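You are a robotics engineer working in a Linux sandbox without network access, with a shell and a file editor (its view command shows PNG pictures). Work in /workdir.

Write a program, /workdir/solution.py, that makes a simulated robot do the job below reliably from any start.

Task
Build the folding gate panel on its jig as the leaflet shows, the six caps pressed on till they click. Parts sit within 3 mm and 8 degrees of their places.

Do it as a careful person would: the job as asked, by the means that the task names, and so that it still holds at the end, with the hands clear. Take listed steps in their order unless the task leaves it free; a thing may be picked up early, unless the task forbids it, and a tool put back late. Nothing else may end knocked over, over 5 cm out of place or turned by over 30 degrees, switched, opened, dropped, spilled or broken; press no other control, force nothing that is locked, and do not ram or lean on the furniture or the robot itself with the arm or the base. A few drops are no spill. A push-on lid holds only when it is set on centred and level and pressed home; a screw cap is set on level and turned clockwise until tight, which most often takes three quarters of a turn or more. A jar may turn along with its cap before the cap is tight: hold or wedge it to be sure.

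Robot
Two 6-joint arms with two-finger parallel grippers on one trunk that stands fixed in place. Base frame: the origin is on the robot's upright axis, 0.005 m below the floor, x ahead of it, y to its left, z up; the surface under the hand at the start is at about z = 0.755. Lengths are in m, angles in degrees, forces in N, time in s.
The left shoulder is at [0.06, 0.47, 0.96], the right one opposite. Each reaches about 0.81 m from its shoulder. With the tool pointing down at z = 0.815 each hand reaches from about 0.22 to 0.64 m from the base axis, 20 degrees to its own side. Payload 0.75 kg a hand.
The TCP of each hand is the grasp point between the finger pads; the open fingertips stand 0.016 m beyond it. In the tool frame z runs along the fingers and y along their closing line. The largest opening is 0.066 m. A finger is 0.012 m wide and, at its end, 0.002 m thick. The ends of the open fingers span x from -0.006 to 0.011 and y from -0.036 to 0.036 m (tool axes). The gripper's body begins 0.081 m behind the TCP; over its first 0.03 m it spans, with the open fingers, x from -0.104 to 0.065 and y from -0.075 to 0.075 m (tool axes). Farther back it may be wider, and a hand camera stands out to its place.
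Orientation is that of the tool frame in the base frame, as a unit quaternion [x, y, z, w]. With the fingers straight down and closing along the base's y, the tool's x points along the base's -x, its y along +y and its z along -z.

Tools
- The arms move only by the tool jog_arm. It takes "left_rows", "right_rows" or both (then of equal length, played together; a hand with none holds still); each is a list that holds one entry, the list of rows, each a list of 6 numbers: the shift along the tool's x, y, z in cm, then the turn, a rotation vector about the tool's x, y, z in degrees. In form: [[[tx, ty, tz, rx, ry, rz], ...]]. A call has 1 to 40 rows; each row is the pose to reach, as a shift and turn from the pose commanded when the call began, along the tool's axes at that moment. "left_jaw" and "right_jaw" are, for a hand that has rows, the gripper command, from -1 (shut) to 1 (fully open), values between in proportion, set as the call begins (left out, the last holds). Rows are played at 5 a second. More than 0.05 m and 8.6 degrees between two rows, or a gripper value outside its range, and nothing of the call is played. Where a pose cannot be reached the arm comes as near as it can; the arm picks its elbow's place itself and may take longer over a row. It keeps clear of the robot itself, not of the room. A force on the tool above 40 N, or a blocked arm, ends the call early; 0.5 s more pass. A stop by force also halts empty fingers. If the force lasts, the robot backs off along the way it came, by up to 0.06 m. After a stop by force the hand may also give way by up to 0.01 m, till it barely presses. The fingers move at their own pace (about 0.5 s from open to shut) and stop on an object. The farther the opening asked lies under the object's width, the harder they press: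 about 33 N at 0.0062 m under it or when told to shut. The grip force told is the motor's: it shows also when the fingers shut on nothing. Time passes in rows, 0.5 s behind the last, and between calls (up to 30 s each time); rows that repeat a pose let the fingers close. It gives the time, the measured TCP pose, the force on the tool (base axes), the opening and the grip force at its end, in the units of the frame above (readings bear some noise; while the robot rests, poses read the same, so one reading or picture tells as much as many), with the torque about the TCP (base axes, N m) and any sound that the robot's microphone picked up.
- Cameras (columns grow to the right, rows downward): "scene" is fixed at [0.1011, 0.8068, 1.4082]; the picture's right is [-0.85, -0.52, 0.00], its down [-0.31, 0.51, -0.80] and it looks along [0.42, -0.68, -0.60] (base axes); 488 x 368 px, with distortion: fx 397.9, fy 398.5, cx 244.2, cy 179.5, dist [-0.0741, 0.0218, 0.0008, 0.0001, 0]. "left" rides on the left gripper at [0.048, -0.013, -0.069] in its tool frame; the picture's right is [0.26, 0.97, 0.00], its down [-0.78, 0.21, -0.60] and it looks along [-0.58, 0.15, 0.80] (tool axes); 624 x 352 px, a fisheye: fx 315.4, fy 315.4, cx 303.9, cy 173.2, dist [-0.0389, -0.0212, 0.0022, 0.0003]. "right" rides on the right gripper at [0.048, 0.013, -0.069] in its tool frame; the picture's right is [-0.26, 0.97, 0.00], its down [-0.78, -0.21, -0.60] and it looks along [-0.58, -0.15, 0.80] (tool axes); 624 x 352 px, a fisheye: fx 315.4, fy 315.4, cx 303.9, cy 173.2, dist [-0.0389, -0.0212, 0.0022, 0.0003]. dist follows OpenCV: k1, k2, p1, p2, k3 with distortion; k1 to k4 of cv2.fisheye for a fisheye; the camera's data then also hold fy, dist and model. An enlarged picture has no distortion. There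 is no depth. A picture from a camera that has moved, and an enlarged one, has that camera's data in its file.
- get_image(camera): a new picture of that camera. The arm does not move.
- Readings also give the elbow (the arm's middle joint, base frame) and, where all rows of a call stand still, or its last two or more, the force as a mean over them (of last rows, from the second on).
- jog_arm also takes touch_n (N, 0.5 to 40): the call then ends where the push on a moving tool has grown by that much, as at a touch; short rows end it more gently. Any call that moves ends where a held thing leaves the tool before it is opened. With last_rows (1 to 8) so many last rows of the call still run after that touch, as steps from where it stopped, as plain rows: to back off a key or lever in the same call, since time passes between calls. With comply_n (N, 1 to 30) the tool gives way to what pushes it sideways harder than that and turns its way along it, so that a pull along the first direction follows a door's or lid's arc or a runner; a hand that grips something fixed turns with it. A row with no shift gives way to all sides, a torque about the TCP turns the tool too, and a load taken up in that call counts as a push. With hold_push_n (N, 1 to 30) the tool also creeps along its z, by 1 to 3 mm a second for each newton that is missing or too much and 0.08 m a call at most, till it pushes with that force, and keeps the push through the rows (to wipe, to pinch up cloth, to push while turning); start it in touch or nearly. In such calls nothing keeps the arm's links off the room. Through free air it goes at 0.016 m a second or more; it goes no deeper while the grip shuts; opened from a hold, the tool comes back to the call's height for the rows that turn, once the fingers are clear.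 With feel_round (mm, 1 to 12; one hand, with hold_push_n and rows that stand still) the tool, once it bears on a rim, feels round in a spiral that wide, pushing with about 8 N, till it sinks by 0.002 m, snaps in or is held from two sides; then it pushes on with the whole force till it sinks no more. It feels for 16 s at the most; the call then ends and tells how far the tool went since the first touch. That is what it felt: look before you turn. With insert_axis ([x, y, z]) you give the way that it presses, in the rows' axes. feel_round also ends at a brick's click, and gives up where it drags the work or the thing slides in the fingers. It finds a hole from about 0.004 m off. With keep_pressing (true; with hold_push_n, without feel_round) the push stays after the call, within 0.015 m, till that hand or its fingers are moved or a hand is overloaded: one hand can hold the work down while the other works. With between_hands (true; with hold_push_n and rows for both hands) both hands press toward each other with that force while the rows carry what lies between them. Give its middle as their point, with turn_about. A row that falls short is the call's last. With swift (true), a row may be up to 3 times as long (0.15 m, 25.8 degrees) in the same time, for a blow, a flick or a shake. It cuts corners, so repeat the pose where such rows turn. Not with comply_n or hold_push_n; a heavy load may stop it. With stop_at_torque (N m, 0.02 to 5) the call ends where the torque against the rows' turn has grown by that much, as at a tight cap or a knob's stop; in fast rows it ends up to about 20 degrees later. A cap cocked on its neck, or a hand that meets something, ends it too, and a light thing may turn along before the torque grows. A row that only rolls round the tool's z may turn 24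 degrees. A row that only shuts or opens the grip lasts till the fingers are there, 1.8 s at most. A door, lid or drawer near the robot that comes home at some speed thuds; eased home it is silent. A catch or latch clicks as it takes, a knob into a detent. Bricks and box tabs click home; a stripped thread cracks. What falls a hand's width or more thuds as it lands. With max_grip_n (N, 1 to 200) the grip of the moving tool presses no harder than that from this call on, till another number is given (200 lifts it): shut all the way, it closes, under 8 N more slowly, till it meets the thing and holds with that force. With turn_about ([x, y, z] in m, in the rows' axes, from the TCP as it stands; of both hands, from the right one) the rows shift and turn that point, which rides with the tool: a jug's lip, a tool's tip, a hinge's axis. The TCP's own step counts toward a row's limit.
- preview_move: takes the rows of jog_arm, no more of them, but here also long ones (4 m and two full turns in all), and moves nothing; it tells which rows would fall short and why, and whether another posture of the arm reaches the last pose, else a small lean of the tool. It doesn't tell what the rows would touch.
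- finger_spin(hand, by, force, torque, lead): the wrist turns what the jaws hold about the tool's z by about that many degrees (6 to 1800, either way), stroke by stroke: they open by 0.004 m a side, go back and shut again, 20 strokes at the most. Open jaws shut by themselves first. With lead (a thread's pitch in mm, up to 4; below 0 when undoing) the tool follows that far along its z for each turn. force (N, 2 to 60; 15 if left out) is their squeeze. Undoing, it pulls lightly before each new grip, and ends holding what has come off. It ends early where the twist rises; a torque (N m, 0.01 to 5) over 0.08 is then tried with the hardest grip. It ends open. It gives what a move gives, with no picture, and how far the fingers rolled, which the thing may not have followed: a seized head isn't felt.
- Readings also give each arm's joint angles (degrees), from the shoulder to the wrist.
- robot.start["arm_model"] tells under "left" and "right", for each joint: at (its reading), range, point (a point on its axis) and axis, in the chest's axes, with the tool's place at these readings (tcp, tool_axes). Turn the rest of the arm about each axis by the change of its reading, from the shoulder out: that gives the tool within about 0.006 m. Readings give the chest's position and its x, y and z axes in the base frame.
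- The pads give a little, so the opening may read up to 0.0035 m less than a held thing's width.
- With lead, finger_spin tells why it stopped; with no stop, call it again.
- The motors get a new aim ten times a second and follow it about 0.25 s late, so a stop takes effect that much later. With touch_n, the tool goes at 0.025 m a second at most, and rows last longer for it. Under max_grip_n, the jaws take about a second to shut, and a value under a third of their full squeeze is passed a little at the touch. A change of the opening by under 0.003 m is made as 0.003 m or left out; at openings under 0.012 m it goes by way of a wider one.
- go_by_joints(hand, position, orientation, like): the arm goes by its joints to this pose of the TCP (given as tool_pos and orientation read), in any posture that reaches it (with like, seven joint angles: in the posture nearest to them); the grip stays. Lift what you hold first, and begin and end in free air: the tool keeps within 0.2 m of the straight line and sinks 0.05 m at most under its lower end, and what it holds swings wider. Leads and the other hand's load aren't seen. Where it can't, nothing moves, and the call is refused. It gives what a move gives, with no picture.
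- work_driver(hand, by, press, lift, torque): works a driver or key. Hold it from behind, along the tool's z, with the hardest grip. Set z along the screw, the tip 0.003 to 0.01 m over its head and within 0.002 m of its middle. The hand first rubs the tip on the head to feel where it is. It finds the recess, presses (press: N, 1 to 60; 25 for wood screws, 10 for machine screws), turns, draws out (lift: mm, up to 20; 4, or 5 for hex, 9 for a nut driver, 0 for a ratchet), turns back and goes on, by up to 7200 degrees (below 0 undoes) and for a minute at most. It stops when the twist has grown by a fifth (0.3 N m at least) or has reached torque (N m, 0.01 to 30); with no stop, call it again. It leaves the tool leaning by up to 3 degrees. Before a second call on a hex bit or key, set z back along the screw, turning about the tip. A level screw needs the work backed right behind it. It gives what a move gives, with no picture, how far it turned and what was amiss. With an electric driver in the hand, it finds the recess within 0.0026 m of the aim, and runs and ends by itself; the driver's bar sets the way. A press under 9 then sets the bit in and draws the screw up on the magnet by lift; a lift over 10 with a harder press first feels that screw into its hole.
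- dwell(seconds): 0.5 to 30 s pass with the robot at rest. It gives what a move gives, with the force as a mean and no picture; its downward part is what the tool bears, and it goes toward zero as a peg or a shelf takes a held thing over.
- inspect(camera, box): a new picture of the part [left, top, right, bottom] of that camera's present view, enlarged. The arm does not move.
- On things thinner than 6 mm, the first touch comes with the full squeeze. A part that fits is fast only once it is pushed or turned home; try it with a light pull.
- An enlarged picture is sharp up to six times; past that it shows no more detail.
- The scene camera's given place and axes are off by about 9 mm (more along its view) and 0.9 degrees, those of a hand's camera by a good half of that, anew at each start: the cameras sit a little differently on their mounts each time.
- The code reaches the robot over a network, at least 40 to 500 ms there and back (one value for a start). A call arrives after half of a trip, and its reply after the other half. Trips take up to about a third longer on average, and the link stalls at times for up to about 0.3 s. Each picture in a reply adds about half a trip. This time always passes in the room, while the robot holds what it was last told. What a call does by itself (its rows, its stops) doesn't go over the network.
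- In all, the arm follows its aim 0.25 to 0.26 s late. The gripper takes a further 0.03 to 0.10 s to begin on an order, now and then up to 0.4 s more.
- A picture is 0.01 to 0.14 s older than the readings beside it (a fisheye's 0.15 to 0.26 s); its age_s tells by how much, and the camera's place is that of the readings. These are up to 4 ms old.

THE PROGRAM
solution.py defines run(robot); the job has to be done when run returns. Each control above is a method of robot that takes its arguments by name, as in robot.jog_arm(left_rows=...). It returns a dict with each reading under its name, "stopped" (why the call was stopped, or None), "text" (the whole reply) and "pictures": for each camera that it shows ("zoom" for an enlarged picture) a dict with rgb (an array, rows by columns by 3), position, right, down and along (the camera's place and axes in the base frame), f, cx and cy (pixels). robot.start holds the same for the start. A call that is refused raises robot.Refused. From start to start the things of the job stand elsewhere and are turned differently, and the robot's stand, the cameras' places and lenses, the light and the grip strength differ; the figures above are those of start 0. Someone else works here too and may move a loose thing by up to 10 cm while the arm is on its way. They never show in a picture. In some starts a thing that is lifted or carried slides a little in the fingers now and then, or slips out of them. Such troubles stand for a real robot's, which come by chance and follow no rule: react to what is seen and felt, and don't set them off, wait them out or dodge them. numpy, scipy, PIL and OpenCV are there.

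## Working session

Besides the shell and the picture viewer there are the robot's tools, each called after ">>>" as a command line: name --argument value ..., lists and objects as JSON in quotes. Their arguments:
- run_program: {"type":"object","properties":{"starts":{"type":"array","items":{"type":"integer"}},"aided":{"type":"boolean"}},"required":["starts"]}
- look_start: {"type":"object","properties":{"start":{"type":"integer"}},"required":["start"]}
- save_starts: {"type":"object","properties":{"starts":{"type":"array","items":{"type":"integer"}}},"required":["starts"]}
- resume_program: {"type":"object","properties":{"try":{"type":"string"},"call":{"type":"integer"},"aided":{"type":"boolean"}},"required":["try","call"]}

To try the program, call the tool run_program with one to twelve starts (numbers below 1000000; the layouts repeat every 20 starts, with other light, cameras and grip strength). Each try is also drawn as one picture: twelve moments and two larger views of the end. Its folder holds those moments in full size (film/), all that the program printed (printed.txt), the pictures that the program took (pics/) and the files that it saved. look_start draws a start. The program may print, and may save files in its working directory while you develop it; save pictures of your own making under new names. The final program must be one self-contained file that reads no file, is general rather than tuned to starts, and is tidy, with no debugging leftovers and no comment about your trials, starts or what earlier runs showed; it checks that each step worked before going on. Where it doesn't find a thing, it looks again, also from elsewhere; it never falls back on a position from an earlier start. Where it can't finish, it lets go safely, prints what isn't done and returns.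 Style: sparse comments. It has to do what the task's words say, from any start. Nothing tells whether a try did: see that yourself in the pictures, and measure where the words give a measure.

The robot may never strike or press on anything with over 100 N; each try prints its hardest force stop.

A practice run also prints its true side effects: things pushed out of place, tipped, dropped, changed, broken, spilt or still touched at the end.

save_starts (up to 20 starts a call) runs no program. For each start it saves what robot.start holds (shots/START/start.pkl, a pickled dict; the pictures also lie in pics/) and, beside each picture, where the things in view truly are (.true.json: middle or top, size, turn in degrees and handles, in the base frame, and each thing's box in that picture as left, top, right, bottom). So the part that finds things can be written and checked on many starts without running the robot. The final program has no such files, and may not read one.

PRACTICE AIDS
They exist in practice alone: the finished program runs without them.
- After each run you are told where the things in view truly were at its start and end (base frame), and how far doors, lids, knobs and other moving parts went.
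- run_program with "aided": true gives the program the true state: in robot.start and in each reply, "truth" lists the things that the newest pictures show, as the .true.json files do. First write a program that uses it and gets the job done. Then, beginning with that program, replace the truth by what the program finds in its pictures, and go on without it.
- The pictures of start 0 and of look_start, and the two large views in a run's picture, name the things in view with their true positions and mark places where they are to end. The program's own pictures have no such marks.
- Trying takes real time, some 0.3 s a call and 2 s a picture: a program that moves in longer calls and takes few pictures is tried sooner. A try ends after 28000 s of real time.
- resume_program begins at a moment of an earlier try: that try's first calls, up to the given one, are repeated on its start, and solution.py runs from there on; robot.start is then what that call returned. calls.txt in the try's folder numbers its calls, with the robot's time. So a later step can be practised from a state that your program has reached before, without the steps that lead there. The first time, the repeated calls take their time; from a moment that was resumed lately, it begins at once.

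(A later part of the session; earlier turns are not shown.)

>>> run_program --starts '[20007,380,323,357,359,313,5006]' --aided true

```text
start 20007: the program ran to its end; ended at 1685 s after 971 calls; force stops 1, the hardest at 44 N; side effects: none; picture: runs/040_start20007/film.png
truly, at the start (base frame, m): gate jig middle [0.667, -0.487, 0.77], turned -124.0 degrees; gate post middle [0.814, -0.217, 0.786], turned -118.0 degrees; gate post middle [0.836, -0.175, 0.786], turned -118.0 degrees; gate post middle [0.859, -0.133, 0.786], turned -118.0 degrees; riveted slat middle [0.511, -0.682, 0.786], turned -124.0 degrees; plain slat middle [0.534, -0.648, 0.783], turned -124.0 degrees; riveted slat middle [0.465, -0.749, 0.786], turned -124.0 degrees; plain slat middle [0.488, -0.715, 0.783], turned -124.0 degrees; brass spacer middle [0.706, -0.228, 0.782], turned -118.0 degrees; brass spacer middle [0.759, -0.256, 0.782], turned -118.0 degrees; brass spacer middle [0.812, -0.285, 0.782], turned -118.0 degrees; brass spacer middle [0.865, -0.313, 0.782], turned -118.0 degrees; press cap middle [0.347, -0.737, 0.777], turned -34.0 degrees; press cap middle [0.376, -0.636, 0.766], turned 85.0 degrees; press cap middle [0.394, -0.752, 0.777], turned -171.0 degrees; press cap middle [0.44, -0.813, 0.777], turned -14.0 degrees
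truly, at the end (base frame, m): gate jig middle [0.637, -0.49, 0.77], turned -117.0 degrees; gate post middle [0.694, -0.378, 0.789], turned -117.0 degrees; gate post middle [0.637, -0.49, 0.789], turned -117.0 degrees; gate post middle [0.581, -0.601, 0.789], turned -117.0 degrees; riveted slat middle [0.665, -0.434, 0.793], turned -153.0 degrees; plain slat middle [0.666, -0.434, 0.794], turned -80.0 degrees; riveted slat middle [0.608, -0.545, 0.793], turned 27.0 degrees; plain slat middle [0.609, -0.546, 0.794], turned 100.0 degrees; brass spacer middle [0.505, -0.563, 0.79], turned -162.0 degrees; brass spacer middle [0.77, -0.417, 0.79], turned -139.0 degrees; brass spacer middle [0.657, -0.639, 0.794], turned 144.0 degrees; press cap middle [0.657, -0.639, 0.803], turned 56.0 degrees; press cap middle [0.561, -0.451, 0.803], turned 56.0 degrees; press cap middle [0.618, -0.34, 0.803], turned -81.0 degrees; press cap middle [0.77, -0.416, 0.803], turned -14.0 degrees; press cap middle [0.713, -0.528, 0.803], turned 16.0 degrees
Trying again: the post tray cannot be moved.
Trying again: stopped in row 5 (right hand): the held thing left the tool.
Trying again: the spacer is not where it should be.
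Trying again: the cap is not where it should be.
While withdrawing: stopped in row 11 (right hand): the force on the tool passed its limit at 44 N (the readings are from after the stop).
While withdrawing: the post tray is not where it should be.
While withdrawing: the post tray is not where it should be.
While withdrawing: the post tray is not where it should be.
The panel is built and all six caps have clicked.
real 2446 s cpu 56 s

start 380: the program ran to its end; ended at 1709 s after 972 calls; force stops 0; side effects: none; picture: runs/040_start380/film.png
truly, at the start (base frame, m): gate jig middle [0.586, -0.637, 0.77], turned -40.0 degrees; gate post middle [0.832, -0.423, 0.786], turned -107.0 degrees; gate post middle [0.846, -0.377, 0.786], turned -107.0 degrees; gate post middle [0.859, -0.331, 0.786], turned -107.0 degrees; riveted slat middle [0.454, -0.858, 0.786], turned -127.0 degrees; plain slat middle [0.479, -0.825, 0.783], turned -127.0 degrees; riveted slat middle [0.404, -0.923, 0.786], turned -127.0 degrees; plain slat middle [0.429, -0.89, 0.783], turned -127.0 degrees; brass spacer middle [0.728, -0.454, 0.782], turned -107.0 degrees; brass spacer middle [0.786, -0.471, 0.782], turned -107.0 degrees; brass spacer middle [0.843, -0.489, 0.782], turned -107.0 degrees; brass spacer middle [0.901, -0.506, 0.782], turned -107.0 degrees; press cap middle [0.272, -0.905, 0.778], turned 129.0 degrees; press cap middle [0.32, -0.929, 0.778], turned -37.0 degrees; press cap middle [0.357, -0.94, 0.778], turned 6.0 degrees; press cap middle [0.387, -0.965, 0.778], turned -71.0 degrees
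truly, at the end (base frame, m): gate jig middle [0.586, -0.637, 0.77], turned -40.0 degrees; gate post middle [0.681, -0.717, 0.789], turned -40.0 degrees; gate post middle [0.586, -0.637, 0.789], turned 140.0 degrees; gate post middle [0.49, -0.557, 0.789], turned 140.0 degrees; riveted slat middle [0.538, -0.596, 0.793], turned -76.0 degrees; plain slat middle [0.537, -0.596, 0.794], turned -4.0 degrees; riveted slat middle [0.634, -0.676, 0.793], turned -76.0 degrees; plain slat middle [0.633, -0.677, 0.794], turned 176.0 degrees; brass spacer middle [0.736, -0.652, 0.794], turned -140.0 degrees; brass spacer middle [0.436, -0.622, 0.794], turned -83.0 degrees; press cap middle [0.736, -0.652, 0.803], turned -141.0 degrees; press cap middle [0.436, -0.622, 0.803], turned 3.0 degrees; press cap middle [0.627, -0.782, 0.803], turned 46.0 degrees; press cap middle [0.64, -0.571, 0.803], turned -24.0 degrees; press cap middle [0.531, -0.702, 0.803], turned -17.0 degrees; press cap middle [0.544, -0.491, 0.803], turned 42.0 degrees
Trying again: the post does not go on.
Trying again: the right arm cannot reach there.
The panel is built and all six caps have clicked.
real 2220 s cpu 105 s

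start 323: the program ran to its end; ended at 1919 s after 925 calls; force stops 0; side effects: none; picture: runs/040_start323/film.png
truly, at the start (base frame, m): gate jig middle [0.628, -0.703, 0.77], turned -129.0 degrees; gate post middle [0.803, -0.446, 0.786], turned -147.0 degrees; gate post middle [0.843, -0.42, 0.786], turned -147.0 degrees; gate post middle [0.883, -0.394, 0.786], turned -147.0 degrees; riveted slat middle [0.455, -0.883, 0.786], turned -129.0 degrees; plain slat middle [0.481, -0.851, 0.783], turned -129.0 degrees; riveted slat middle [0.403, -0.946, 0.786], turned -129.0 degrees; plain slat middle [0.429, -0.914, 0.783], turned -129.0 degrees; brass spacer middle [0.703, -0.404, 0.782], turned -147.0 degrees; brass spacer middle [0.736, -0.454, 0.782], turned -147.0 degrees; brass spacer middle [0.769, -0.504, 0.782], turned -147.0 degrees; brass spacer middle [0.802, -0.555, 0.782], turned -147.0 degrees; press cap middle [0.287, -0.866, 0.766], turned -72.0 degrees; press cap middle [0.283, -0.912, 0.777], turned 34.0 degrees; press cap middle [0.378, -0.967, 0.777], turned 68.0 degrees; press cap middle [0.399, -0.995, 0.777], turned 145.0 degrees
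truly, at the end (base frame, m): gate jig middle [0.637, -0.708, 0.77], turned -131.0 degrees; gate post middle [0.718, -0.613, 0.789], turned -130.0 degrees; gate post middle [0.637, -0.707, 0.789], turned -131.0 degrees; gate post middle [0.556, -0.802, 0.789], turned -131.0 degrees; riveted slat middle [0.597, -0.755, 0.793], turned -167.0 degrees; plain slat middle [0.596, -0.755, 0.794], turned -94.0 degrees; riveted slat middle [0.678, -0.659, 0.793], turned -167.0 degrees; plain slat middle [0.677, -0.659, 0.794], turned -94.0 degrees; brass spacer middle [0.491, -0.747, 0.79], turned -173.0 degrees; brass spacer middle [0.62, -0.858, 0.794], turned 161.0 degrees; brass spacer middle [0.654, -0.557, 0.794], turned 178.0 degrees; press cap middle [0.783, -0.668, 0.803], turned -56.0 degrees; press cap middle [0.62, -0.858, 0.803], turned 99.0 degrees; press cap middle [0.654, -0.557, 0.803], turned 122.0 degrees; press cap middle [0.702, -0.763, 0.803], turned -179.0 degrees; press cap middle [0.573, -0.652, 0.803], turned -34.0 degrees
Trying again: the post tray cannot be moved.
Trying again: stopped in row 5 (right hand): the held thing left the tool.
While withdrawing: stopped in row 4 (right hand): the held thing left the tool.
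The panel is built and all six caps have clicked.
real 2597 s cpu 79 s

start 357: the program ran to its end; ended at 1480 s after 907 calls; force stops 0; side effects: none; picture: runs/040_start357/film.png
truly, at the start (base frame, m): gate jig middle [0.62, -0.692, 0.769], turned -138.0 degrees; gate post middle [0.829, -0.494, 0.785], turned -126.0 degrees; gate post middle [0.857, -0.455, 0.785], turned -126.0 degrees; gate post middle [0.886, -0.417, 0.785], turned -126.0 degrees; riveted slat middle [0.423, -0.844, 0.785], turned -138.0 degrees; plain slat middle [0.453, -0.817, 0.782], turned -138.0 degrees; riveted slat middle [0.362, -0.9, 0.785], turned -138.0 degrees; plain slat middle [0.392, -0.872, 0.782], turned -138.0 degrees; brass spacer middle [0.721, -0.489, 0.781], turned -126.0 degrees; brass spacer middle [0.769, -0.524, 0.781], turned -126.0 degrees; brass spacer middle [0.817, -0.56, 0.781], turned -126.0 degrees; brass spacer middle [0.866, -0.596, 0.781], turned -126.0 degrees; press cap middle [0.285, -0.862, 0.777], turned -61.0 degrees; press cap middle [0.275, -0.911, 0.777], turned 53.0 degrees; press cap middle [0.352, -1.003, 0.777], turned 153.0 degrees; press cap middle [0.232, -0.837, 0.767], turned 41.0 degrees
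truly, at the end (base frame, m): gate jig middle [0.62, -0.692, 0.769], turned -138.0 degrees; gate post middle [0.712, -0.607, 0.788], turned -138.0 degrees; gate post middle [0.62, -0.691, 0.788], turned -138.0 degrees; gate post middle [0.528, -0.775, 0.788], turned -138.0 degrees; riveted slat middle [0.574, -0.734, 0.792], turned 6.0 degrees; plain slat middle [0.665, -0.65, 0.793], turned -101.0 degrees; riveted slat middle [0.665, -0.649, 0.792], turned -174.0 degrees; plain slat middle [0.574, -0.734, 0.793], turned 79.0 degrees; brass spacer middle [0.769, -0.67, 0.789], turned -107.0 degrees; brass spacer middle [0.471, -0.713, 0.789], turned 173.0 degrees; brass spacer middle [0.655, -0.545, 0.793], turned -120.0 degrees; press cap middle [0.585, -0.838, 0.802], turned 19.0 degrees; press cap middle [0.655, -0.544, 0.802], turned 143.0 degrees; press cap middle [0.677, -0.754, 0.802], turned 172.0 degrees; press cap middle [0.471, -0.712, 0.802], turned -171.0 degrees; press cap middle [0.769, -0.67, 0.802], turned -73.0 degrees
Trying again: the cap lies another way round.
The panel is built and all six caps have clicked.
real 2042 s cpu 56 s

start 359: the program ran to its end; ended at 1479 s after 970 calls; force stops 0; side effects: none; picture: runs/040_start359/film.png
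truly, at the start (base frame, m): gate jig middle [0.641, -0.563, 0.769], turned -130.0 degrees; gate post middle [0.813, -0.335, 0.785], turned -119.0 degrees; gate post middle [0.836, -0.294, 0.785], turned -119.0 degrees; gate post middle [0.86, -0.252, 0.785], turned -119.0 degrees; riveted slat middle [0.466, -0.741, 0.785], turned -130.0 degrees; plain slat middle [0.492, -0.709, 0.782], turned -130.0 degrees; riveted slat middle [0.413, -0.803, 0.785], turned -130.0 degrees; plain slat middle [0.439, -0.772, 0.782], turned -130.0 degrees; brass spacer middle [0.705, -0.343, 0.781], turned -119.0 degrees; brass spacer middle [0.757, -0.373, 0.781], turned -119.0 degrees; brass spacer middle [0.809, -0.402, 0.781], turned -119.0 degrees; brass spacer middle [0.862, -0.432, 0.781], turned -119.0 degrees; press cap middle [0.411, -0.886, 0.777], turned -130.0 degrees; press cap middle [0.306, -0.714, 0.766], turned -21.0 degrees; press cap middle [0.361, -0.833, 0.777], turned -40.0 degrees; press cap middle [0.393, -0.86, 0.777], turned -40.0 degrees
truly, at the end (base frame, m): gate jig middle [0.641, -0.563, 0.769], turned -130.0 degrees; gate post middle [0.722, -0.467, 0.788], turned -130.0 degrees; gate post middle [0.641, -0.563, 0.788], turned -130.0 degrees; gate post middle [0.561, -0.659, 0.788], turned -130.0 degrees; riveted slat middle [0.682, -0.515, 0.792], turned -166.0 degrees; plain slat middle [0.681, -0.515, 0.793], turned -94.0 degrees; riveted slat middle [0.601, -0.611, 0.792], turned 14.0 degrees; plain slat middle [0.601, -0.611, 0.793], turned 86.0 degrees; brass spacer middle [0.496, -0.604, 0.789], turned 179.0 degrees; brass spacer middle [0.626, -0.713, 0.793], turned 179.0 degrees; brass spacer middle [0.657, -0.412, 0.793], turned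 -123.0 degrees; press cap middle [0.706, -0.618, 0.802], turned -121.0 degrees; press cap middle [0.576, -0.508, 0.802], turned 99.0 degrees; press cap middle [0.657, -0.412, 0.802], turned 50.0 degrees; press cap middle [0.787, -0.522, 0.802], turned -41.0 degrees; press cap middle [0.496, -0.604, 0.802], turned 11.0 degrees
Trying again: the post does not lie as it should.
Trying again: the spacer is not where it should be.
The panel is built and all six caps have clicked.
real 2078 s cpu 52 s

start 313: the program ran to its end; ended at 1248 s after 746 calls; force stops 0; side effects: none; picture: runs/040_start313/film.png
truly, at the start (base frame, m): gate jig middle [0.578, -0.688, 0.77], turned -128.0 degrees; gate post middle [0.768, -0.455, 0.786], turned -114.0 degrees; gate post middle [0.787, -0.411, 0.786], turned -114.0 degrees; gate post middle [0.807, -0.367, 0.786], turned -114.0 degrees; riveted slat middle [0.409, -0.871, 0.786], turned -128.0 degrees; plain slat middle [0.434, -0.839, 0.783], turned -128.0 degrees; riveted slat middle [0.358, -0.936, 0.786], turned -128.0 degrees; plain slat middle [0.383, -0.904, 0.783], turned -128.0 degrees; brass spacer middle [0.661, -0.473, 0.782], turned -114.0 degrees; brass spacer middle [0.716, -0.497, 0.782], turned -114.0 degrees; brass spacer middle [0.771, -0.522, 0.782], turned -114.0 degrees; brass spacer middle [0.826, -0.546, 0.782], turned -114.0 degrees; press cap middle [0.259, -0.901, 0.778], turned -28.0 degrees; press cap middle [0.295, -0.927, 0.778], turned -149.0 degrees; press cap middle [0.307, -0.967, 0.778], turned -38.0 degrees; press cap middle [0.392, -1.01, 0.778], turned 111.0 degrees
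truly, at the end (base frame, m): gate jig middle [0.578, -0.688, 0.77], turned -128.0 degrees; gate post middle [0.655, -0.59, 0.789], turned -128.0 degrees; gate post middle [0.578, -0.688, 0.789], turned -128.0 degrees; gate post middle [0.502, -0.786, 0.789], turned -128.0 degrees; riveted slat middle [0.54, -0.737, 0.793], turned -164.0 degrees; plain slat middle [0.54, -0.737, 0.794], turned -92.0 degrees; riveted slat middle [0.616, -0.639, 0.793], turned -165.0 degrees; plain slat middle [0.617, -0.639, 0.794], turned -92.0 degrees; brass spacer middle [0.589, -0.537, 0.794], turned -135.0 degrees; press cap middle [0.568, -0.839, 0.803], turned 42.0 degrees; press cap middle [0.589, -0.537, 0.803], turned -71.0 degrees; press cap middle [0.722, -0.643, 0.803], turned -15.0 degrees; press cap middle [0.645, -0.741, 0.803], turned 151.0 degrees; press cap middle [0.511, -0.635, 0.803], turned -93.0 degrees; press cap middle [0.435, -0.734, 0.803], turned 11.0 degrees
The panel is built and all six caps have clicked.
real 1886 s cpu 41 s

start 5006: the program ran to its end; ended at 1664 s after 957 calls; force stops 0; side effects: none; picture: runs/040_start5006/film.png
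truly, at the start (base frame, m): gate jig middle [0.611, -0.652, 0.77], turned -125.0 degrees; gate post middle [0.821, -0.39, 0.786], turned -150.0 degrees; gate post middle [0.862, -0.365, 0.786], turned -150.0 degrees; gate post middle [0.904, -0.341, 0.786], turned -150.0 degrees; riveted slat middle [0.462, -0.835, 0.786], turned -128.0 degrees; plain slat middle [0.488, -0.803, 0.783], turned -128.0 degrees; riveted slat middle [0.412, -0.9, 0.786], turned -128.0 degrees; plain slat middle [0.437, -0.867, 0.783], turned -128.0 degrees; brass spacer middle [0.723, -0.342, 0.782], turned -150.0 degrees; brass spacer middle [0.754, -0.394, 0.782], turned -150.0 degrees; brass spacer middle [0.784, -0.446, 0.782], turned -150.0 degrees; press cap middle [0.295, -0.88, 0.778], turned -38.0 degrees; press cap middle [0.328, -0.905, 0.778], turned -38.0 degrees; press cap middle [0.361, -0.931, 0.778], turned -38.0 degrees; press cap middle [0.394, -0.957, 0.778], turned -38.0 degrees; press cap middle [0.425, -1.001, 0.778], turned 19.0 degrees
truly, at the end (base frame, m): gate jig middle [0.611, -0.652, 0.77], turned -125.0 degrees; gate post middle [0.682, -0.55, 0.789], turned -125.0 degrees; gate post middle [0.61, -0.652, 0.789], turned -125.0 degrees; gate post middle [0.538, -0.754, 0.789], turned -125.0 degrees; riveted slat middle [0.575, -0.703, 0.793], turned 19.0 degrees; plain slat middle [0.575, -0.703, 0.794], turned 91.0 degrees; riveted slat middle [0.646, -0.601, 0.793], turned -162.0 degrees; plain slat middle [0.646, -0.601, 0.794], turned -89.0 degrees; brass spacer middle [0.751, -0.599, 0.79], turned -172.0 degrees; brass spacer middle [0.469, -0.705, 0.79], turned 151.0 degrees; brass spacer middle [0.612, -0.501, 0.794], turned -63.0 degrees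; press cap middle [0.613, -0.501, 0.803], turned 42.0 degrees; press cap middle [0.752, -0.599, 0.803], turned 31.0 degrees; press cap middle [0.68, -0.701, 0.803], turned 12.0 degrees; press cap middle [0.541, -0.603, 0.803], turned 39.0 degrees; press cap middle [0.469, -0.705, 0.803], turned 12.0 degrees
Trying again: the riveted slat slipped out.
The panel is built and all six caps have clicked.
real 2302 s cpu 78 s
```

```bash
cd /workdir; cp -r src /tmp/src_040; cat dev/lg.sh; dev/lg.sh 040_start20007 0 2000 all | grep "PLAN shift\|TROUBLE\|DRAG\|withdraw" | uniq -f1; echo; dev/lg.sh 040_start323 0 2000 all | grep "PLAN shift\|TROUBLE\|DRAG\|withdraw" | uniq -f1; ls runs/040_start20007; tail -50 runs/040_start20007/calls.txt | cut -c1-220
```

```text
#!/bin/bash
# lg RUN from to [all]
awk -v a=$2 -v b=$3 '{n=substr($1,2)+0; if(n>=a&&n<=b)print}' /workdir/runs/$1/dev.txt | { if [ -z "$4" ]; then grep -v " look "; else cat; fi; } | sed 's/  */ /g; s/\[ /[/g; s/ \]/]/g; s/^\[\([0-9]*\) [0-9]*s\]/\1/' | cut -c1-${W:-130}
336 TROUBLE the post tray cannot be moved
336 PLAN shift jig 12.12 [-15.17 32.34 0.15] by [0. 104. 14.5]
345 DRAG [2.48 -4.46 1.42] 30.0
346 DRAG [2.35 -4.39 1.32] 30.0
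347 DRAG [1.99 -4.19 1.34] 30.0
352 TROUBLE stopped in row 5 (right hand): the held thing left the tool
572 PLAN shift post tray 41.07 [6.83 -36.63 -0.21] by [75. -90. 10.5]
584 DRAG [3.26 -6.09 -0.69] 11.5
585 DRAG [1.1 -3.56 -0.61] 11.5
597 TROUBLE the spacer is not where it should be
601 PLAN shift post tray 21.63 [9.02 -35.4 -0.23] by [75. -30. 10.5]
610 DRAG [2.49 -7.3 -0.1] 11.5
611 DRAG [2.64 -6.94 -0.08] 11.5
612 DRAG [1.77 -3.45 -0.03] 11.5
625 TROUBLE the spacer is not where it should be
823 TROUBLE the cap is not where it should be
947 PLAN shift post tray 3.6 [-17. 32.33 0.23] by [75. -30. 10.5]
959 PLAN shift post tray 3.41 [-17. 32.33 0.23] by [75. -30. 10.5]
963 PLAN shift post tray 3.45 [-17. 32.33 0.23] by [75. -30. 10.5]
966 PLAN shift post tray 3.47 [-17. 32.33 0.23] by [75. -30. 10.5]

317 TROUBLE the post tray cannot be moved
317 PLAN shift jig 1.58 [-8.75 31.59 0.09] by [0. 104. 14.5]
329 DRAG [3.83 -1.87 3.] 30.0
330 DRAG [3.93 -1.97 3.02] 30.0
331 DRAG [3.87 -2.09 3.2] 30.0
336 TROUBLE stopped in row 5 (right hand): the held thing left the tool
605 PLAN shift post tray 2.3 [6.83 -36.63 -0.21] by [75. -90. 10.5]
614 DRAG [2.17 -9.88 0.38] 11.3
615 DRAG [1.18 -6.08 0.24] 11.3
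616 DRAG [0.19 -1.49 0.52] 11.3
892 PLAN shift post tray 1.82 [-14.28 34.42 0.21] by [75. -90. 10.5]
902 DRAG [-0.55 6.66 -2.21] 11.3
903 DRAG [0.79 -0.73 -2.06] 11.3
907 PLAN shift jig 5.36 [5.91 -32.24 -0.09] by [0. 104. 14.5]
916 DRAG [-5.19 5.94 -0.3] 29.8
917 DRAG [1.63 3.51 -0.29] 29.8
calls.txt
cp
dev.txt
film
film.png
fit
log.pkl
pics
printed.txt
solution.py
922 1603.0 s jog_arm
923 1603.3 s inspect
924 1603.7 s inspect
925 1606.1 s jog_arm
926 1609.8 s jog_arm
927 1610.1 s inspect
928 1610.4 s inspect
929 1613.3 s jog_arm
930 1613.5 s inspect
931 1613.9 s inspect
932 1616.2 s jog_arm
933 1617.9 s jog_arm
934 1619.7 s jog_arm
935 1621.5 s jog_arm
936 1623.4 s jog_arm
937 1625.1 s jog_arm
938 1625.4 s inspect
939 1625.7 s inspect
940 1628.0 s jog_arm
941 1630.0 s jog_arm
942 1632.0 s jog_arm
943 1633.9 s jog_arm
944 1636.7 s jog_arm
945 1638.4 s jog_arm
946 1641.4 s jog_arm
947 1642.9 s jog_arm
948 1647.1 s jog_arm
949 1647.3 s inspect
950 1647.7 s inspect
951 1650.7 s jog_arm
952 1652.5 s jog_arm
953 1654.5 s jog_arm
954 1656.2 s jog_arm
955 1659.1 s jog_arm
956 1661.0 s dwell
957 1662.8 s jog_arm
958 1665.8 s jog_arm
959 1667.5 s jog_arm
960 1669.5 s jog_arm
961 1671.8 s jog_arm
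962 1672.0 s inspect
963 1672.4 s inspect
964 1674.5 s jog_arm
965 1674.7 s inspect
966 1675.0 s inspect
967 1677.1 s jog_arm
968 1677.3 s inspect
969 1677.7 s inspect
970 1680.1 s jog_arm
971 1684.8 s jog_arm
```

```bash
cd /workdir && cat src/c_arm.py
```

```text
# ---------------------------------------------------------------- arms

class Calibration:
    """Learns from the looks how the true tool poses follow from the joint readings."""

    # The map's place, then for each arm: joint offsets, sag, the shoulder's place and the tool's pose.
    SPREAD = np.r_[15, 15, 12, 2 * DEG, np.tile(np.r_[np.array([2.5, 2.5, 2.5, 4, 2.5, 2.5]) * DEG, [0.6 * DEG] * 4,
                                                       [2.0] * 6, [0.6 * DEG] * 3], 2)]
    NOISE = np.r_[[1.5] * 3, [0.3 * DEG] * 3]

    def __init__(self):
        self.values, self.covariance = np.zeros(len(self.SPREAD)), np.eye(len(self.SPREAD))
        self.looks = {hand: [] for hand in SIDE}

    def terms(self, hand, values=None):
        v = self.SPREAD * (self.values if values is None else values)
        own = v[4:].reshape(2, -1)[list(SIDE).index(hand)]
        base = level(*(v[:3] + own[10:13] + [450, 0, 0]), v[3]) @ shift(-450.0)

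        def bend(q):
            pitch = q[..., 1] + q[..., 2]
            load = [0 * pitch, 0.6 * (np.sin(q[..., 1] + 0.2) + np.cos(pitch)), np.cos(pitch),
                    np.sin(q[..., 3]) * np.sin(q[..., 4]) * np.cos(pitch),
                    np.cos(pitch + q[..., 4] * np.cos(q[..., 3])), 0 * pitch]
            return own[:6] + np.stack(load, -1) * np.r_[0, own[6:10], 0]
        return base, bend, twist(own[13:])

    def tool(self, hand, q, values=None):
        base, bend, tip = self.terms(hand, values)
        return base @ forward(hand, q + bend(q)) @ tip

    def joints(self, hand, tool):
        base, bend, tip = self.terms(hand)
        q = backward(hand, inv(base) @ tool @ inv(tip))
        return q - bend(q - bend(q - bend(q)))

    def learn(self, hand, q, tool, trust=1.0):
        looks = [look for look in self.looks[hand] if abs(look[0] - q).max() > 3 * DEG]
        self.looks[hand] = looks + [(q, tool, trust)]
        data = {h: [np.array(c) for c in zip(*looks)] for h, looks in self.looks.items() if looks}

        def misses(values):
            return np.concatenate([untwist(inv(tools) @ self.tool(h, qs, values)) * trusts[:, None] / self.NOISE
                                   for h, (qs, tools, trusts) in data.items()]).ravel()
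        for robust in (0, 0, 1):
            miss = misses(self.values)
            J = np.stack([misses(self.values + d) - miss for d in np.eye(len(self.values)) * 1e-4], -1) / 1e-4
            weight = 1 / (1 + robust * (miss / 2.5) ** 2)
            self.covariance = inv(np.eye(len(self.values)) + J.T @ (J * weight[:, None]))
            self.values = self.values - self.covariance @ (self.values + J.T @ (weight * miss))


class Friction:
    """A soft joint only follows its command once its torque reaches a limit. This learns the limits."""

    STIFFNESS = np.array([1.5, 3.0, 2.6, 0.55, 1.3, 0.6]) / DEG
    SAG = np.array([0, 0.9, 0.35, 0, 0, 0]) * DEG
    MEMORY = np.array([48, 6, 6, 6, 6, 6])

    def __init__(self):
        self.levels = np.array([[-0.3, -1.6, -1.0, -0.09, -0.29, -0.04], [0.3, 3.2, 1.3, 0.1, 0.29, 0.04]])
        self.counts = np.tile(self.MEMORY / 12, (2, 1))

    @staticmethod
    def load(q):
        return np.r_[1, 0.62 + 0.5 * np.sin(q[1] + 0.2), 1, 1, 1, 1]

    def limits(self, q):
        """The torques at which the joints slide forward, and back."""
        return self.levels * self.load(q)

    def command(self, q, torque):
        return q - self.SAG * self.load(q) - torque / self.STIFFNESS

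    def observe(self, q, torque, moved):
        level = torque / self.load(q)
        slid = np.array([moved > 0.15 * DEG, moved < -0.15 * DEG]) & (moved * (level - self.levels.mean(0)) < 0)
        self.counts = np.minimum(self.counts + slid, self.MEMORY)
        most = np.ptp(self.levels, axis=0) / 4
        self.levels += slid * np.clip(level - self.levels, -most, most) / self.counts


class Arm:
    def __init__(self, robot, hand, calibration):
        self.robot, self.hand, self.calibration = robot, hand, calibration
        self.correction = np.eye(4)
        self.friction = Friction()
        self.white = self.seen_at = self.held = self.hold = None
        self.clicked, self.width = False, 0.0
        self.read(robot.start)
        self.jaw = self.opening
        picture = robot.get_image(camera=hand)['pictures'][hand]
        camera = shift(*np.multiply(picture['position'], 1000))
        camera[:3, :3] = Rotation.from_matrix(np.c_[picture['right'], picture['down'], picture['along']]).as_matrix()
        self.mount = inv(forward(hand, self.q)) @ camera

    def read(self, reply):
        """Merges the joint and pose readings, which are both rounded, and works out the joint torques."""
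        j, s = reply[self.hand + '_joint angles'], -SIDE[self.hand]
        q = np.array([s * j[0], j[1], j[3] - 90, s * j[4], j[5], s * j[6]]) * DEG
        pose = shift(*np.multiply(reply[self.hand + '_tool_pos'], 1000))
        pose[:3, :3] = Rotation.from_quat(reply[self.hand + '_orientation']).as_matrix()
        weight = np.r_[[10.0] * 3, [1400.0] * 3]
        A = np.r_[jacobian(lambda x: forward(self.hand, x), q) * weight[:, None], 2000 * np.eye(6)]
        b = np.r_[untwist(inv(forward(self.hand, q)) @ pose) * weight, np.zeros(6)]
        self.q = q + np.linalg.lstsq(A, b, rcond=None)[0]
        force = reply.get(self.hand + '_mean force', reply[self.hand + '_wrist_force'])
        self.torque = self.torque_of([0, 0, -WRIST], force, reply[self.hand + '_ft_torque']) * [1, 1, 1, 1, 1, 0]
        self.opening = 1000 * reply[self.hand + '_gripper_width']
        self.reply = reply
        self.clicked |= any(sound in str(reply.get('heard')) for sound in ('snap', 'click'))

    def torque_of(self, point, force, moment=(0, 0, 0)):
        """The joint torques for a load at a point of the tool."""
        axes = forward(self.hand, self.q)[:3, :3]
        J = jacobian(lambda x: forward(self.hand, x) @ shift(*point), self.q)
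        return np.r_[force @ axes / 1000, moment @ axes] @ J

    @property
    def holding(self):
        return self.held and self.opening > self.width / 2

    @property
    def by_the_pin(self):
        return bool(self.held) and self.width < 9

    @property
    def command(self):
        return self.friction.command(self.q, self.torque)

    @property
    def play(self):
        """How far each command may go forward, and back, before the joint follows."""
        play = (self.torque - self.friction.limits(self.q)) / Friction.STIFFNESS
        return np.array([np.maximum(play[0], 0), np.minimum(play[1], 0)])

    @property
    def push(self):
        """How hard the tool bears down, in N."""
        return ((self.torque - self.friction.limits(self.q)[0])[1] / self.torque_of([0, 0, 0], [0, 0, 1])[1])

    def pose(self, q=None):
        return self.correction @ self.calibration.tool(self.hand, self.q if q is None else q)

    def joints(self, tool):
        return self.calibration.joints(self.hand, inv(self.correction) @ tool)

    def room(self, tool):
        return joint_room(self.hand, self.joints(tool))

    def camera_doubt(self):
        """A square root of the covariance of the camera's pose."""
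        known = self.calibration
        J = jacobian(lambda v: known.tool(self.hand, self.q, v) @ self.mount, known.values, 1e-4)
        moved = 1.0 if self.seen_at is None else np.clip(abs(self.q - self.seen_at).max() / (25 * DEG), 0.3, 1)
        return moved * np.linalg.cholesky(J @ known.covariance @ J.T + np.diag(known.NOISE ** 2))

    def found_at(self, camera, trust):
        tool = camera @ inv(self.mount)
        self.calibration.learn(self.hand, self.q, tool, trust)
        self.correction, self.seen_at = tool @ inv(self.calibration.tool(self.hand, self.q)), self.q

    def views(self, *boxes):
        pictures = [self.robot.inspect(camera=self.hand, box=box)['pictures']['zoom'] for box in boxes]
        if self.white is None:
            self.white = white_of(pictures[-1]['rgb'])
        return [View(picture, self.white) for picture in pictures]

    def jog(self, aims, free=True, origin=None):
        """Plays commanded poses as rows. The last step is eased out, and its end is held for a steady force reading."""
        aims = np.r_[[forward(self.hand, self.command if origin is None else origin)], aims]
        last = untwist(inv(aims[-1]) @ aims[-2])
        ending = [aims[-1] @ twist(share * last) for share in (0.55, 0.2, 0, 0, 0)[2 * int(norm(last) < 1e-6):]]
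        rows = untwist(inv(aims[0]) @ np.r_[aims[1:-1], ending]) * np.r_[[0.1] * 3, [1 / DEG] * 3]
        before, waist = self.q, self.torque[0]
        try:
            self.read(self.robot.jog_arm(**{self.hand + '_rows': [rows.round(5).tolist()],
                                            self.hand + '_jaw': float(np.clip(self.jaw / 33 - 1, -1, 1))}))
        except self.robot.Refused as refusal:
            raise Trouble(f'the {self.hand} arm refused: {refusal}')
        stopped = self.reply['stopped']
        if stopped:
            self.read(self.robot.dwell(seconds=1.0))
        if self.held and not self.holding:
            raise Trouble(f'the {self.held.kind} slipped out')
        if stopped:
            raise Trouble(stopped.split(';')[0])
        if free:
            self.friction.observe(self.q, self.torque, self.q - before)
        # The waist's torque reads noisily, but it can be foretold from the commands.
        for step in np.diff(backward(self.hand, aims)[:, 0]):
            waist = np.clip(waist - step * Friction.STIFFNESS[0], *self.friction.levels[:, 0])
        if abs(waist - self.torque[0]) < 0.45:
            self.torque[0] += 0.7 * (waist - self.torque[0])

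    def swing(self, stops):
        """Goes through free air by the joints."""
        ends = [self.friction.command(b, np.where(b > a, *self.friction.limits(b)))
                for a, b in zip([self.q, *stops], stops)]
        commands = []
        for a, b in zip([self.command, *ends], ends):
            poses = forward(self.hand, np.linspace(a, b, 21))
            steps = untwist(inv(poses[:-1]) @ poses[1:]).reshape(-1, 2, 3)
            count = np.ceil((60 if self.by_the_pin else 20) * (norm(steps, axis=2) / [35, 7 * DEG]).max() + 0.01)
            commands += list(np.linspace(a, b, int(count) + 1)[1:])
        for part in np.array_split(commands, np.ceil(len(commands) / 36)):
            self.jog(forward(self.hand, part))
            if abs(self.command - part[-1]).max() > 8 * DEG:
                raise Trouble(f'the {self.hand} arm cannot get there')

    def glide(self, goal, step=20.0, poised=False):
        """Moves the tool in a straight line, taking up the play of each joint first; if poised, also for going down."""
        start = self.pose()
        way = untwist(inv(start) @ goal)
        count = int(np.clip(np.ceil(max(norm(way[:3]) / step, norm(way[3:]) / (4 * DEG))), 1, 30))
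        path = self.joints(np.array([start @ twist(way * k / count) for k in range(count + 1)]))
        room = joint_room(self.hand, path)
        if room[1:].min() < min(-4 * DEG, max(room[0], -20 * DEG) - 2 * DEG):
            raise Trouble(f'the {self.hand} arm cannot reach there')
        torque, states = np.clip(self.torque, *self.friction.limits(self.q)), []
        for a, b in zip(path, path[1:]):
            torque = np.where(abs(b - a) < 0.03 * DEG, torque, np.where(b > a, *self.friction.limits(b)))
            states += [(b, torque)] if states else [(a, torque), (b, torque)]
        if poised:
            states.append((b, np.r_[torque[0], min(torque[1], 0.8 * self.friction.limits(b)[0, 1]), torque[2:]]))
        commands = np.array([self.friction.command(*state) for state in states])
        easing = np.linspace(self.command, commands[0], 2 + int(abs(self.command - commands[0]).max() / (2 * DEG)))
        self.jog(forward(self.hand, np.r_[easing[1:-1], commands]))

    def press(self, point, limit, deepest):
        """Makes a touching point of the tool bear straight down, ever harder till a click. Tells how far it sank."""
        first = command = self.command
        start, force = apply(self.pose(), point), np.zeros(3)
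        for _ in range(20):
            load = np.r_[-0.3 * force[:2], min(limit / 11, 0.6 * (limit + 2.5 - norm(force)))]
            step = -self.torque_of(point, load) / Friction.STIFFNESS
            try:
                self.jog(forward(self.hand, command + [[0.5], [1.0]] * step), False, command)
            except Trouble:
                if self.clicked:
                    return SNAP
                raise
            command, force = command + step, np.array(self.reply[self.hand + '_mean force'])
            moved = apply(self.pose(), point) - start
            DEV.say('  PRESS', moved, force)  # DEV
            if self.clicked or norm(force) > limit or norm(moved[:2]) > 4.5 or -moved[2] > deepest:
                break
        self.jog(forward(self.hand, np.linspace(command, first, 7)[1:]), False, command)
        return -moved[2]

    def misses(self, goal, points):
        return apply(self.pose(), points) - apply(goal, points)

    def best_shift(self, goal, points, upward=0.4):
        """The shift of the command that brings some tool points nearest to their goal, and how near."""
        weight = np.array([1, 1, upward]) / np.sqrt(len(points))
        miss = (self.misses(goal, points) * weight).ravel()
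        moved = apply(self.pose(self.q + 1e-5 * np.eye(6)), points) - apply(self.pose(), points)
        slopes = (moved * weight).reshape(6, -1) / 1e-5
        turns = inv(jacobian(lambda x: forward(self.hand, x), self.command))[:, :3]
        per_joint = inv(turns[:3])
        wanted = -np.linalg.lstsq(slopes.T @ turns @ per_joint, miss, rcond=None)[0]
        play = self.play

        def cost(changes, plays):
            change = (changes @ (turns @ per_joint).T)[:, None]
            taken_up = np.clip(change, plays[:, 1], plays[:, 0])
            unready = 50 * (plays[:, 0, 1] - taken_up[..., 1])
            return (((miss + (change - taken_up) @ slopes) ** 2).sum(-1) + unready ** 2).mean(-1)
        lattice = np.stack(np.meshgrid(*[np.linspace(-1, 1, 41)] * 3), -1).reshape(-1, 3)
        changes = wanted + play[:, :3].mean(0) + lattice * (0.9 * np.ptp(play[:, :3], axis=0) + 0.1 * DEG)
        plain = cost(changes, play[None])
        few = np.argsort(plain)[:3000]
        errors = np.random.default_rng(0).normal(0, 0.05 * DEG, (8, 1, 6))
        total = plain[few] + cost(changes[few], play + np.r_[errors, -errors]) + 0.1 * norm(changes[few] / DEG, axis=1)
        best = few[total.argmin()]
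        return per_joint @ changes[best], np.sqrt(plain[best])

    def nudge(self, by, free=True):
        shifts = np.linspace(0, by, 2 + int(norm(by) / 6))[1:]
        self.jog(forward(self.hand, self.command) @ shift(*shifts.T), free)

    def settle(self, goal, points, within, height=1.5, tries=10):
        """Corrects till the points are that near their goal. Plain shifts are more exact than moves that turn."""
        nudges = 0
        for _ in range(tries):
            miss = self.misses(goal, points)
            DEV.event('settle', miss=miss)  # DEV
            if self.push > 4:
                break
            if (norm(miss[:, :2], axis=1).max() < within and abs(miss[:, 2].mean()) < height
                    and np.ptp(miss[:, 2]) < 2 * height):
                return True
            by, left = self.best_shift(goal, points, min(0.4, within / height))
            if left < 0.9 * within and nudges < 3:
                DEV.event('nudge', left=left)  # DEV
                self.nudge(by)
                nudges += 1
            else:
                DEV.event('glide')  # DEV
                self.glide(raised(goal, 0.5 * height), poised=True)
                nudges = 0
            within *= 1.04
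        return False

    def set_jaw(self, opening, rows=1):
        self.jaw = opening
        self.jog(forward(self.hand, np.tile(self.command, (rows, 1))), free=False)


def tool_pose(x, y, z, heading, tilt):
    """A tool pose with the camera's side toward `heading` and the fingers leaning that way by `tilt`."""
    return level(x, y, z, heading) @ spin('x', np.pi) @ spin('y', tilt)
```

View /workdir/runs/040_start20007/film.png

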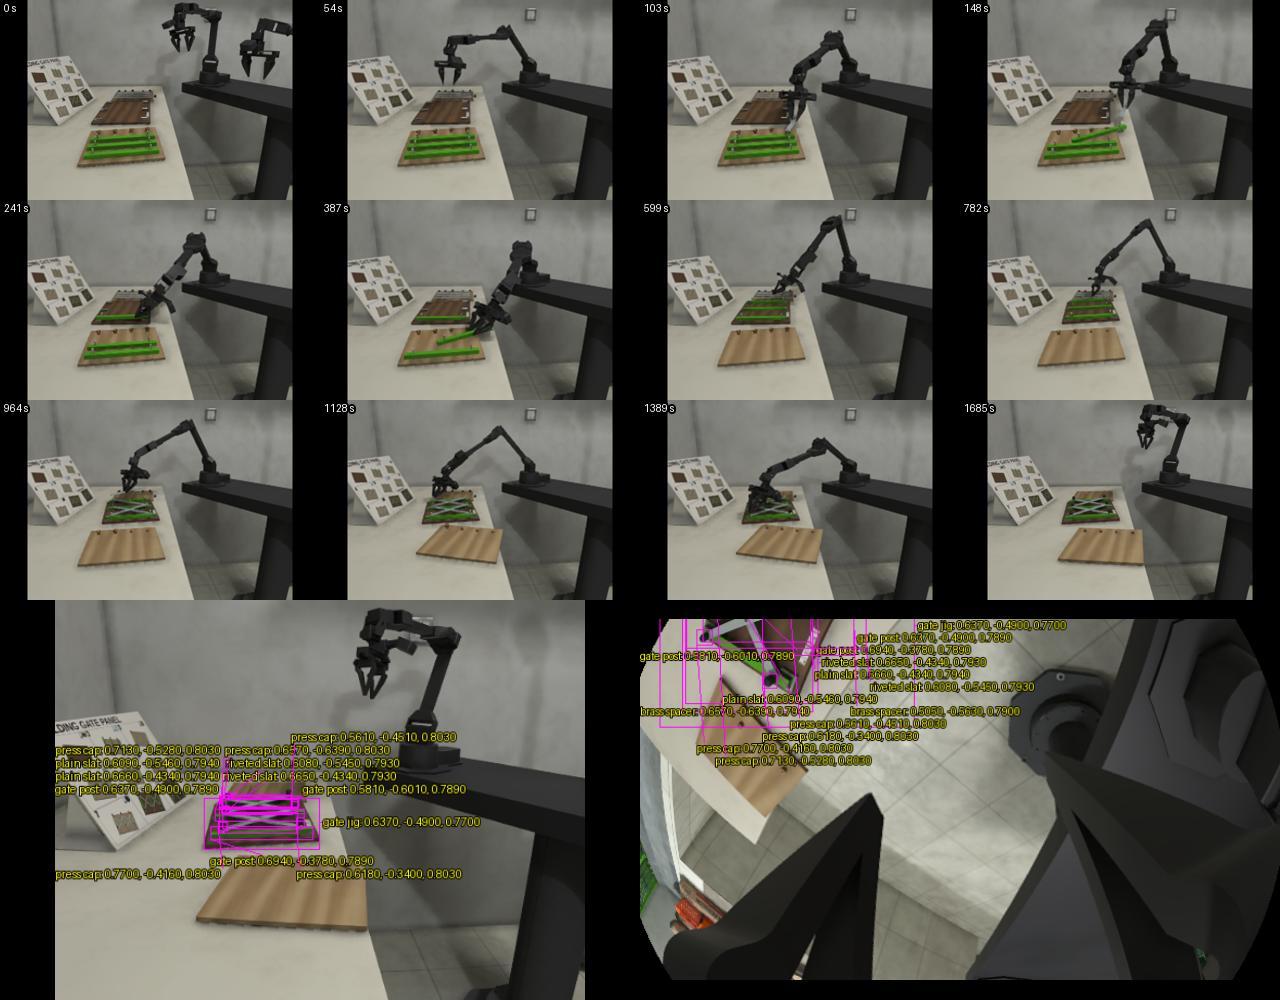

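```bash
cd /workdir && cat dev/calls.py | head -30; python dev/calls.py 040_start20007 340-354 | cut -c1-250; python dev/calls.py 040_start20007 950-958 | cut -c1-250; dev/lg.sh 040_start20007 946 970 all
```

```text
import sys; sys.path.insert(0,'/workdir/dev')
from replay import *
def qof(r,h):
    j,s=r[h+'_joint angles'],-SIDE[h]; return np.array([s*j[0],j[1],j[3]-90,s*j[4],j[5],s*j[6]])*DEG
if __name__=='__main__':
    np.set_printoptions(precision=1)
    L,E=DEV.load(sys.argv[1])
    for a in sys.argv[2:]:
        a,_,b=a.partition('-')
        for c in range(int(a),int(b or a)+1):
            n,k,r=L[c]
            if n=='jog_arm':
                h='left' if 'left_rows' in k else 'right'; rows=np.array(k[h+'_rows'][0])
                print(c,h[0],len(rows),'to',rows[-1,:3]*10,'q',qof(r,h)/DEG,'p',np.multiply(r[h+'_tool_pos'],1000).round(),'F',np.array(r.get(h+'_mean force',r[h+'_wrist_force'])).round(),'w',round(1000*r[h+'_gripper_width']),[x[1] for x in E if x[0]==c-1 and x[1] in('glide','nudge')],*[str(v)[:70] for kk,v in r.items() if 'reach' in kk])
340 r 8 to [-18.1   5.   25.5] q [  14.8   32.4    4.8  -39.    38.3 -106.1] p [ 579. -413.  828.] F [2. 1. 4.] w 44 []
341 r 6 to [ 5.4 -4.8 -1.6] q [  14.8   32.7    4.   -37.9   38.9 -107.2] p [ 581. -412.  828.] F [-11.  -3.   1.] w 44 ['nudge']
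342 r 8 to [-21.2   2.9  30.3] q [  14.6   36.2    5.1  -41.4   35.1 -103.2] p [ 579. -414.  796.] F [3. 1. 4.] w 44 []
343 r 6 to [ 4.4 -6.3 -1.1] q [  14.7   36.9    3.9  -40.6   35.8 -104. ] p [ 582. -412.  795.] F [-11.  -4.   2.] w 44 ['nudge']
344 r 4 to [0. 0. 0.] q [  14.6   36.9    3.9  -40.5   35.9 -104.1] p [ 582. -412.  795.] F [-9. -2.  3.] w 30 []
345 r 14 to [-25.   32.5 -22.4] q [  12.9   29.7   18.1  -45.8   25.8 -105.9] p [ 540. -424.  795.] F [ 16.   2. -10.] w 30 []
346 r 6 to [-9.5 -2.7  4.5] q [  13.1   29.6   18.8  -48.8   25.1 -102.8] p [ 539. -424.  795.] F [15.  0.  0.] w 30 []
347 r 6 to [ 2.5 -6.5  0.1] q [  13.2   29.7   18.3  -47.4   25.9 -104. ] p [ 539. -424.  795.] F [-7. -7. -0.] w 30 []
348 r 7 to [-12.1  -1.3   2.7] q [ 13.5  29.8  18.9 -51.2  25.4 -99.8] p [ 540. -423.  794.] F [ 7. -3.  9.] w 30 []
349 r 4 to [13.   5.2 -2. ] q [  13.4   29.7   18.9  -50.3   25.5 -100.7] p [ 540. -423.  795.] F [ 0. -2.  2.] w 30 []
350 r 4 to [ 0.  0. -0.] q [  13.4   29.7   18.9  -50.4   25.4 -100.7] p [ 540. -423.  795.] F [ 2. -1.  2.] w 30 []
351 r 11 to [ 37.8   3.4 -47.7] q [  13.9   26.    18.5  -46.3   27.8 -104.7] p [ 542. -420.  824.] F [4. 2. 1.] w 27 []
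353 r 4 to [ 0.  0. -0.] q [  13.9   26.    18.5  -46.3   27.8 -104.7] p [ 542. -420.  824.] F [4. 1. 1.] w 27 []
354 r 11 to [ 35.8   0.2 -47.2] q [  13.7   20.3   16.6  -38.4   33.8 -113.8] p [ 543. -423.  871.] F [ 0. -0. -7.] w 27 []
951 r 10 to [-39.7  -6.   24.6] q [  33.7   56.   -29.2  -55.2   36.9 -102.4] p [ 665. -185.  810.] F [1. 1. 4.] w 28 []
952 r 5 to [-0.8  0.9  2.2] q [  33.7   56.4  -29.2  -55.2   36.4 -102.4] p [ 664. -184.  806.] F [1. 1. 3.] w 28 ['nudge']
953 r 6 to [-12.7   0.3   9.9] q [  33.7   57.7  -29.   -56.9   35.5 -100.6] p [ 663. -184.  792.] F [-0.  0.  4.] w 28 []
954 r 4 to [-0.  0. -0.] q [ 33.7  57.7 -28.6 -57.7  35.  -99.9] p [ 663. -184.  791.] F [2. 2. 3.] w 12 []
955 r 16 to [32.9 27.1 34.7] q [  31.1   58.6  -30.4  -47.5   27.  -119.7] p [ 676. -176.  786.] F [4. 4. 1.] w 12 []
957 r 4 to [-0.  0.  0.] q [  31.2   58.6  -30.4  -47.4   26.6 -119.9] p [ 676. -174.  787.] F [ 6.  5. -1.] w 28 []
958 r 11 to [ 47.    2.2 -38.8] q [  31.2   54.1  -30.5  -41.6   30.8 -126.7] p [ 676. -176.  829.] F [ 1.  1. -7.] w 28 []
947 DONE cap ((-1, 1),)
947 PLAN shift post tray 3.6 [-17. 32.33 0.23] by [75. -30. 10.5]
950 look r reach 5 match 392/435 jig 0.76 0.62 cam [0.38 -0.71 0.07 0.29 0.44 0.02]
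955 STOPPED stopped in row 11 (right hand): the force on the tool passed its limit at 44 N (the readings are from after the stop);
959 PLAN shift post tray 3.41 [-17. 32.33 0.23] by [75. -30. 10.5]
963 look r reach 5 match 349/550 jig 0.82 0.68 cam [0.37 -0.08 -0.66 -0.04 -0.12 0.03]
963 PLAN shift post tray 3.45 [-17. 32.33 0.23] by [75. -30. 10.5]
966 look r reach 5 match 342/542 jig 0.80 0.67 cam [0.13 0.09 -0.26 -0.01 -0.02 0.05]
966 PLAN shift post tray 3.47 [-17. 32.33 0.23] by [75. -30. 10.5]
969 look r reach 5 match 354/545 jig 0.86 0.74 cam [0.08 0.1 -0.14 -0.04 -0.05 0.01]
```

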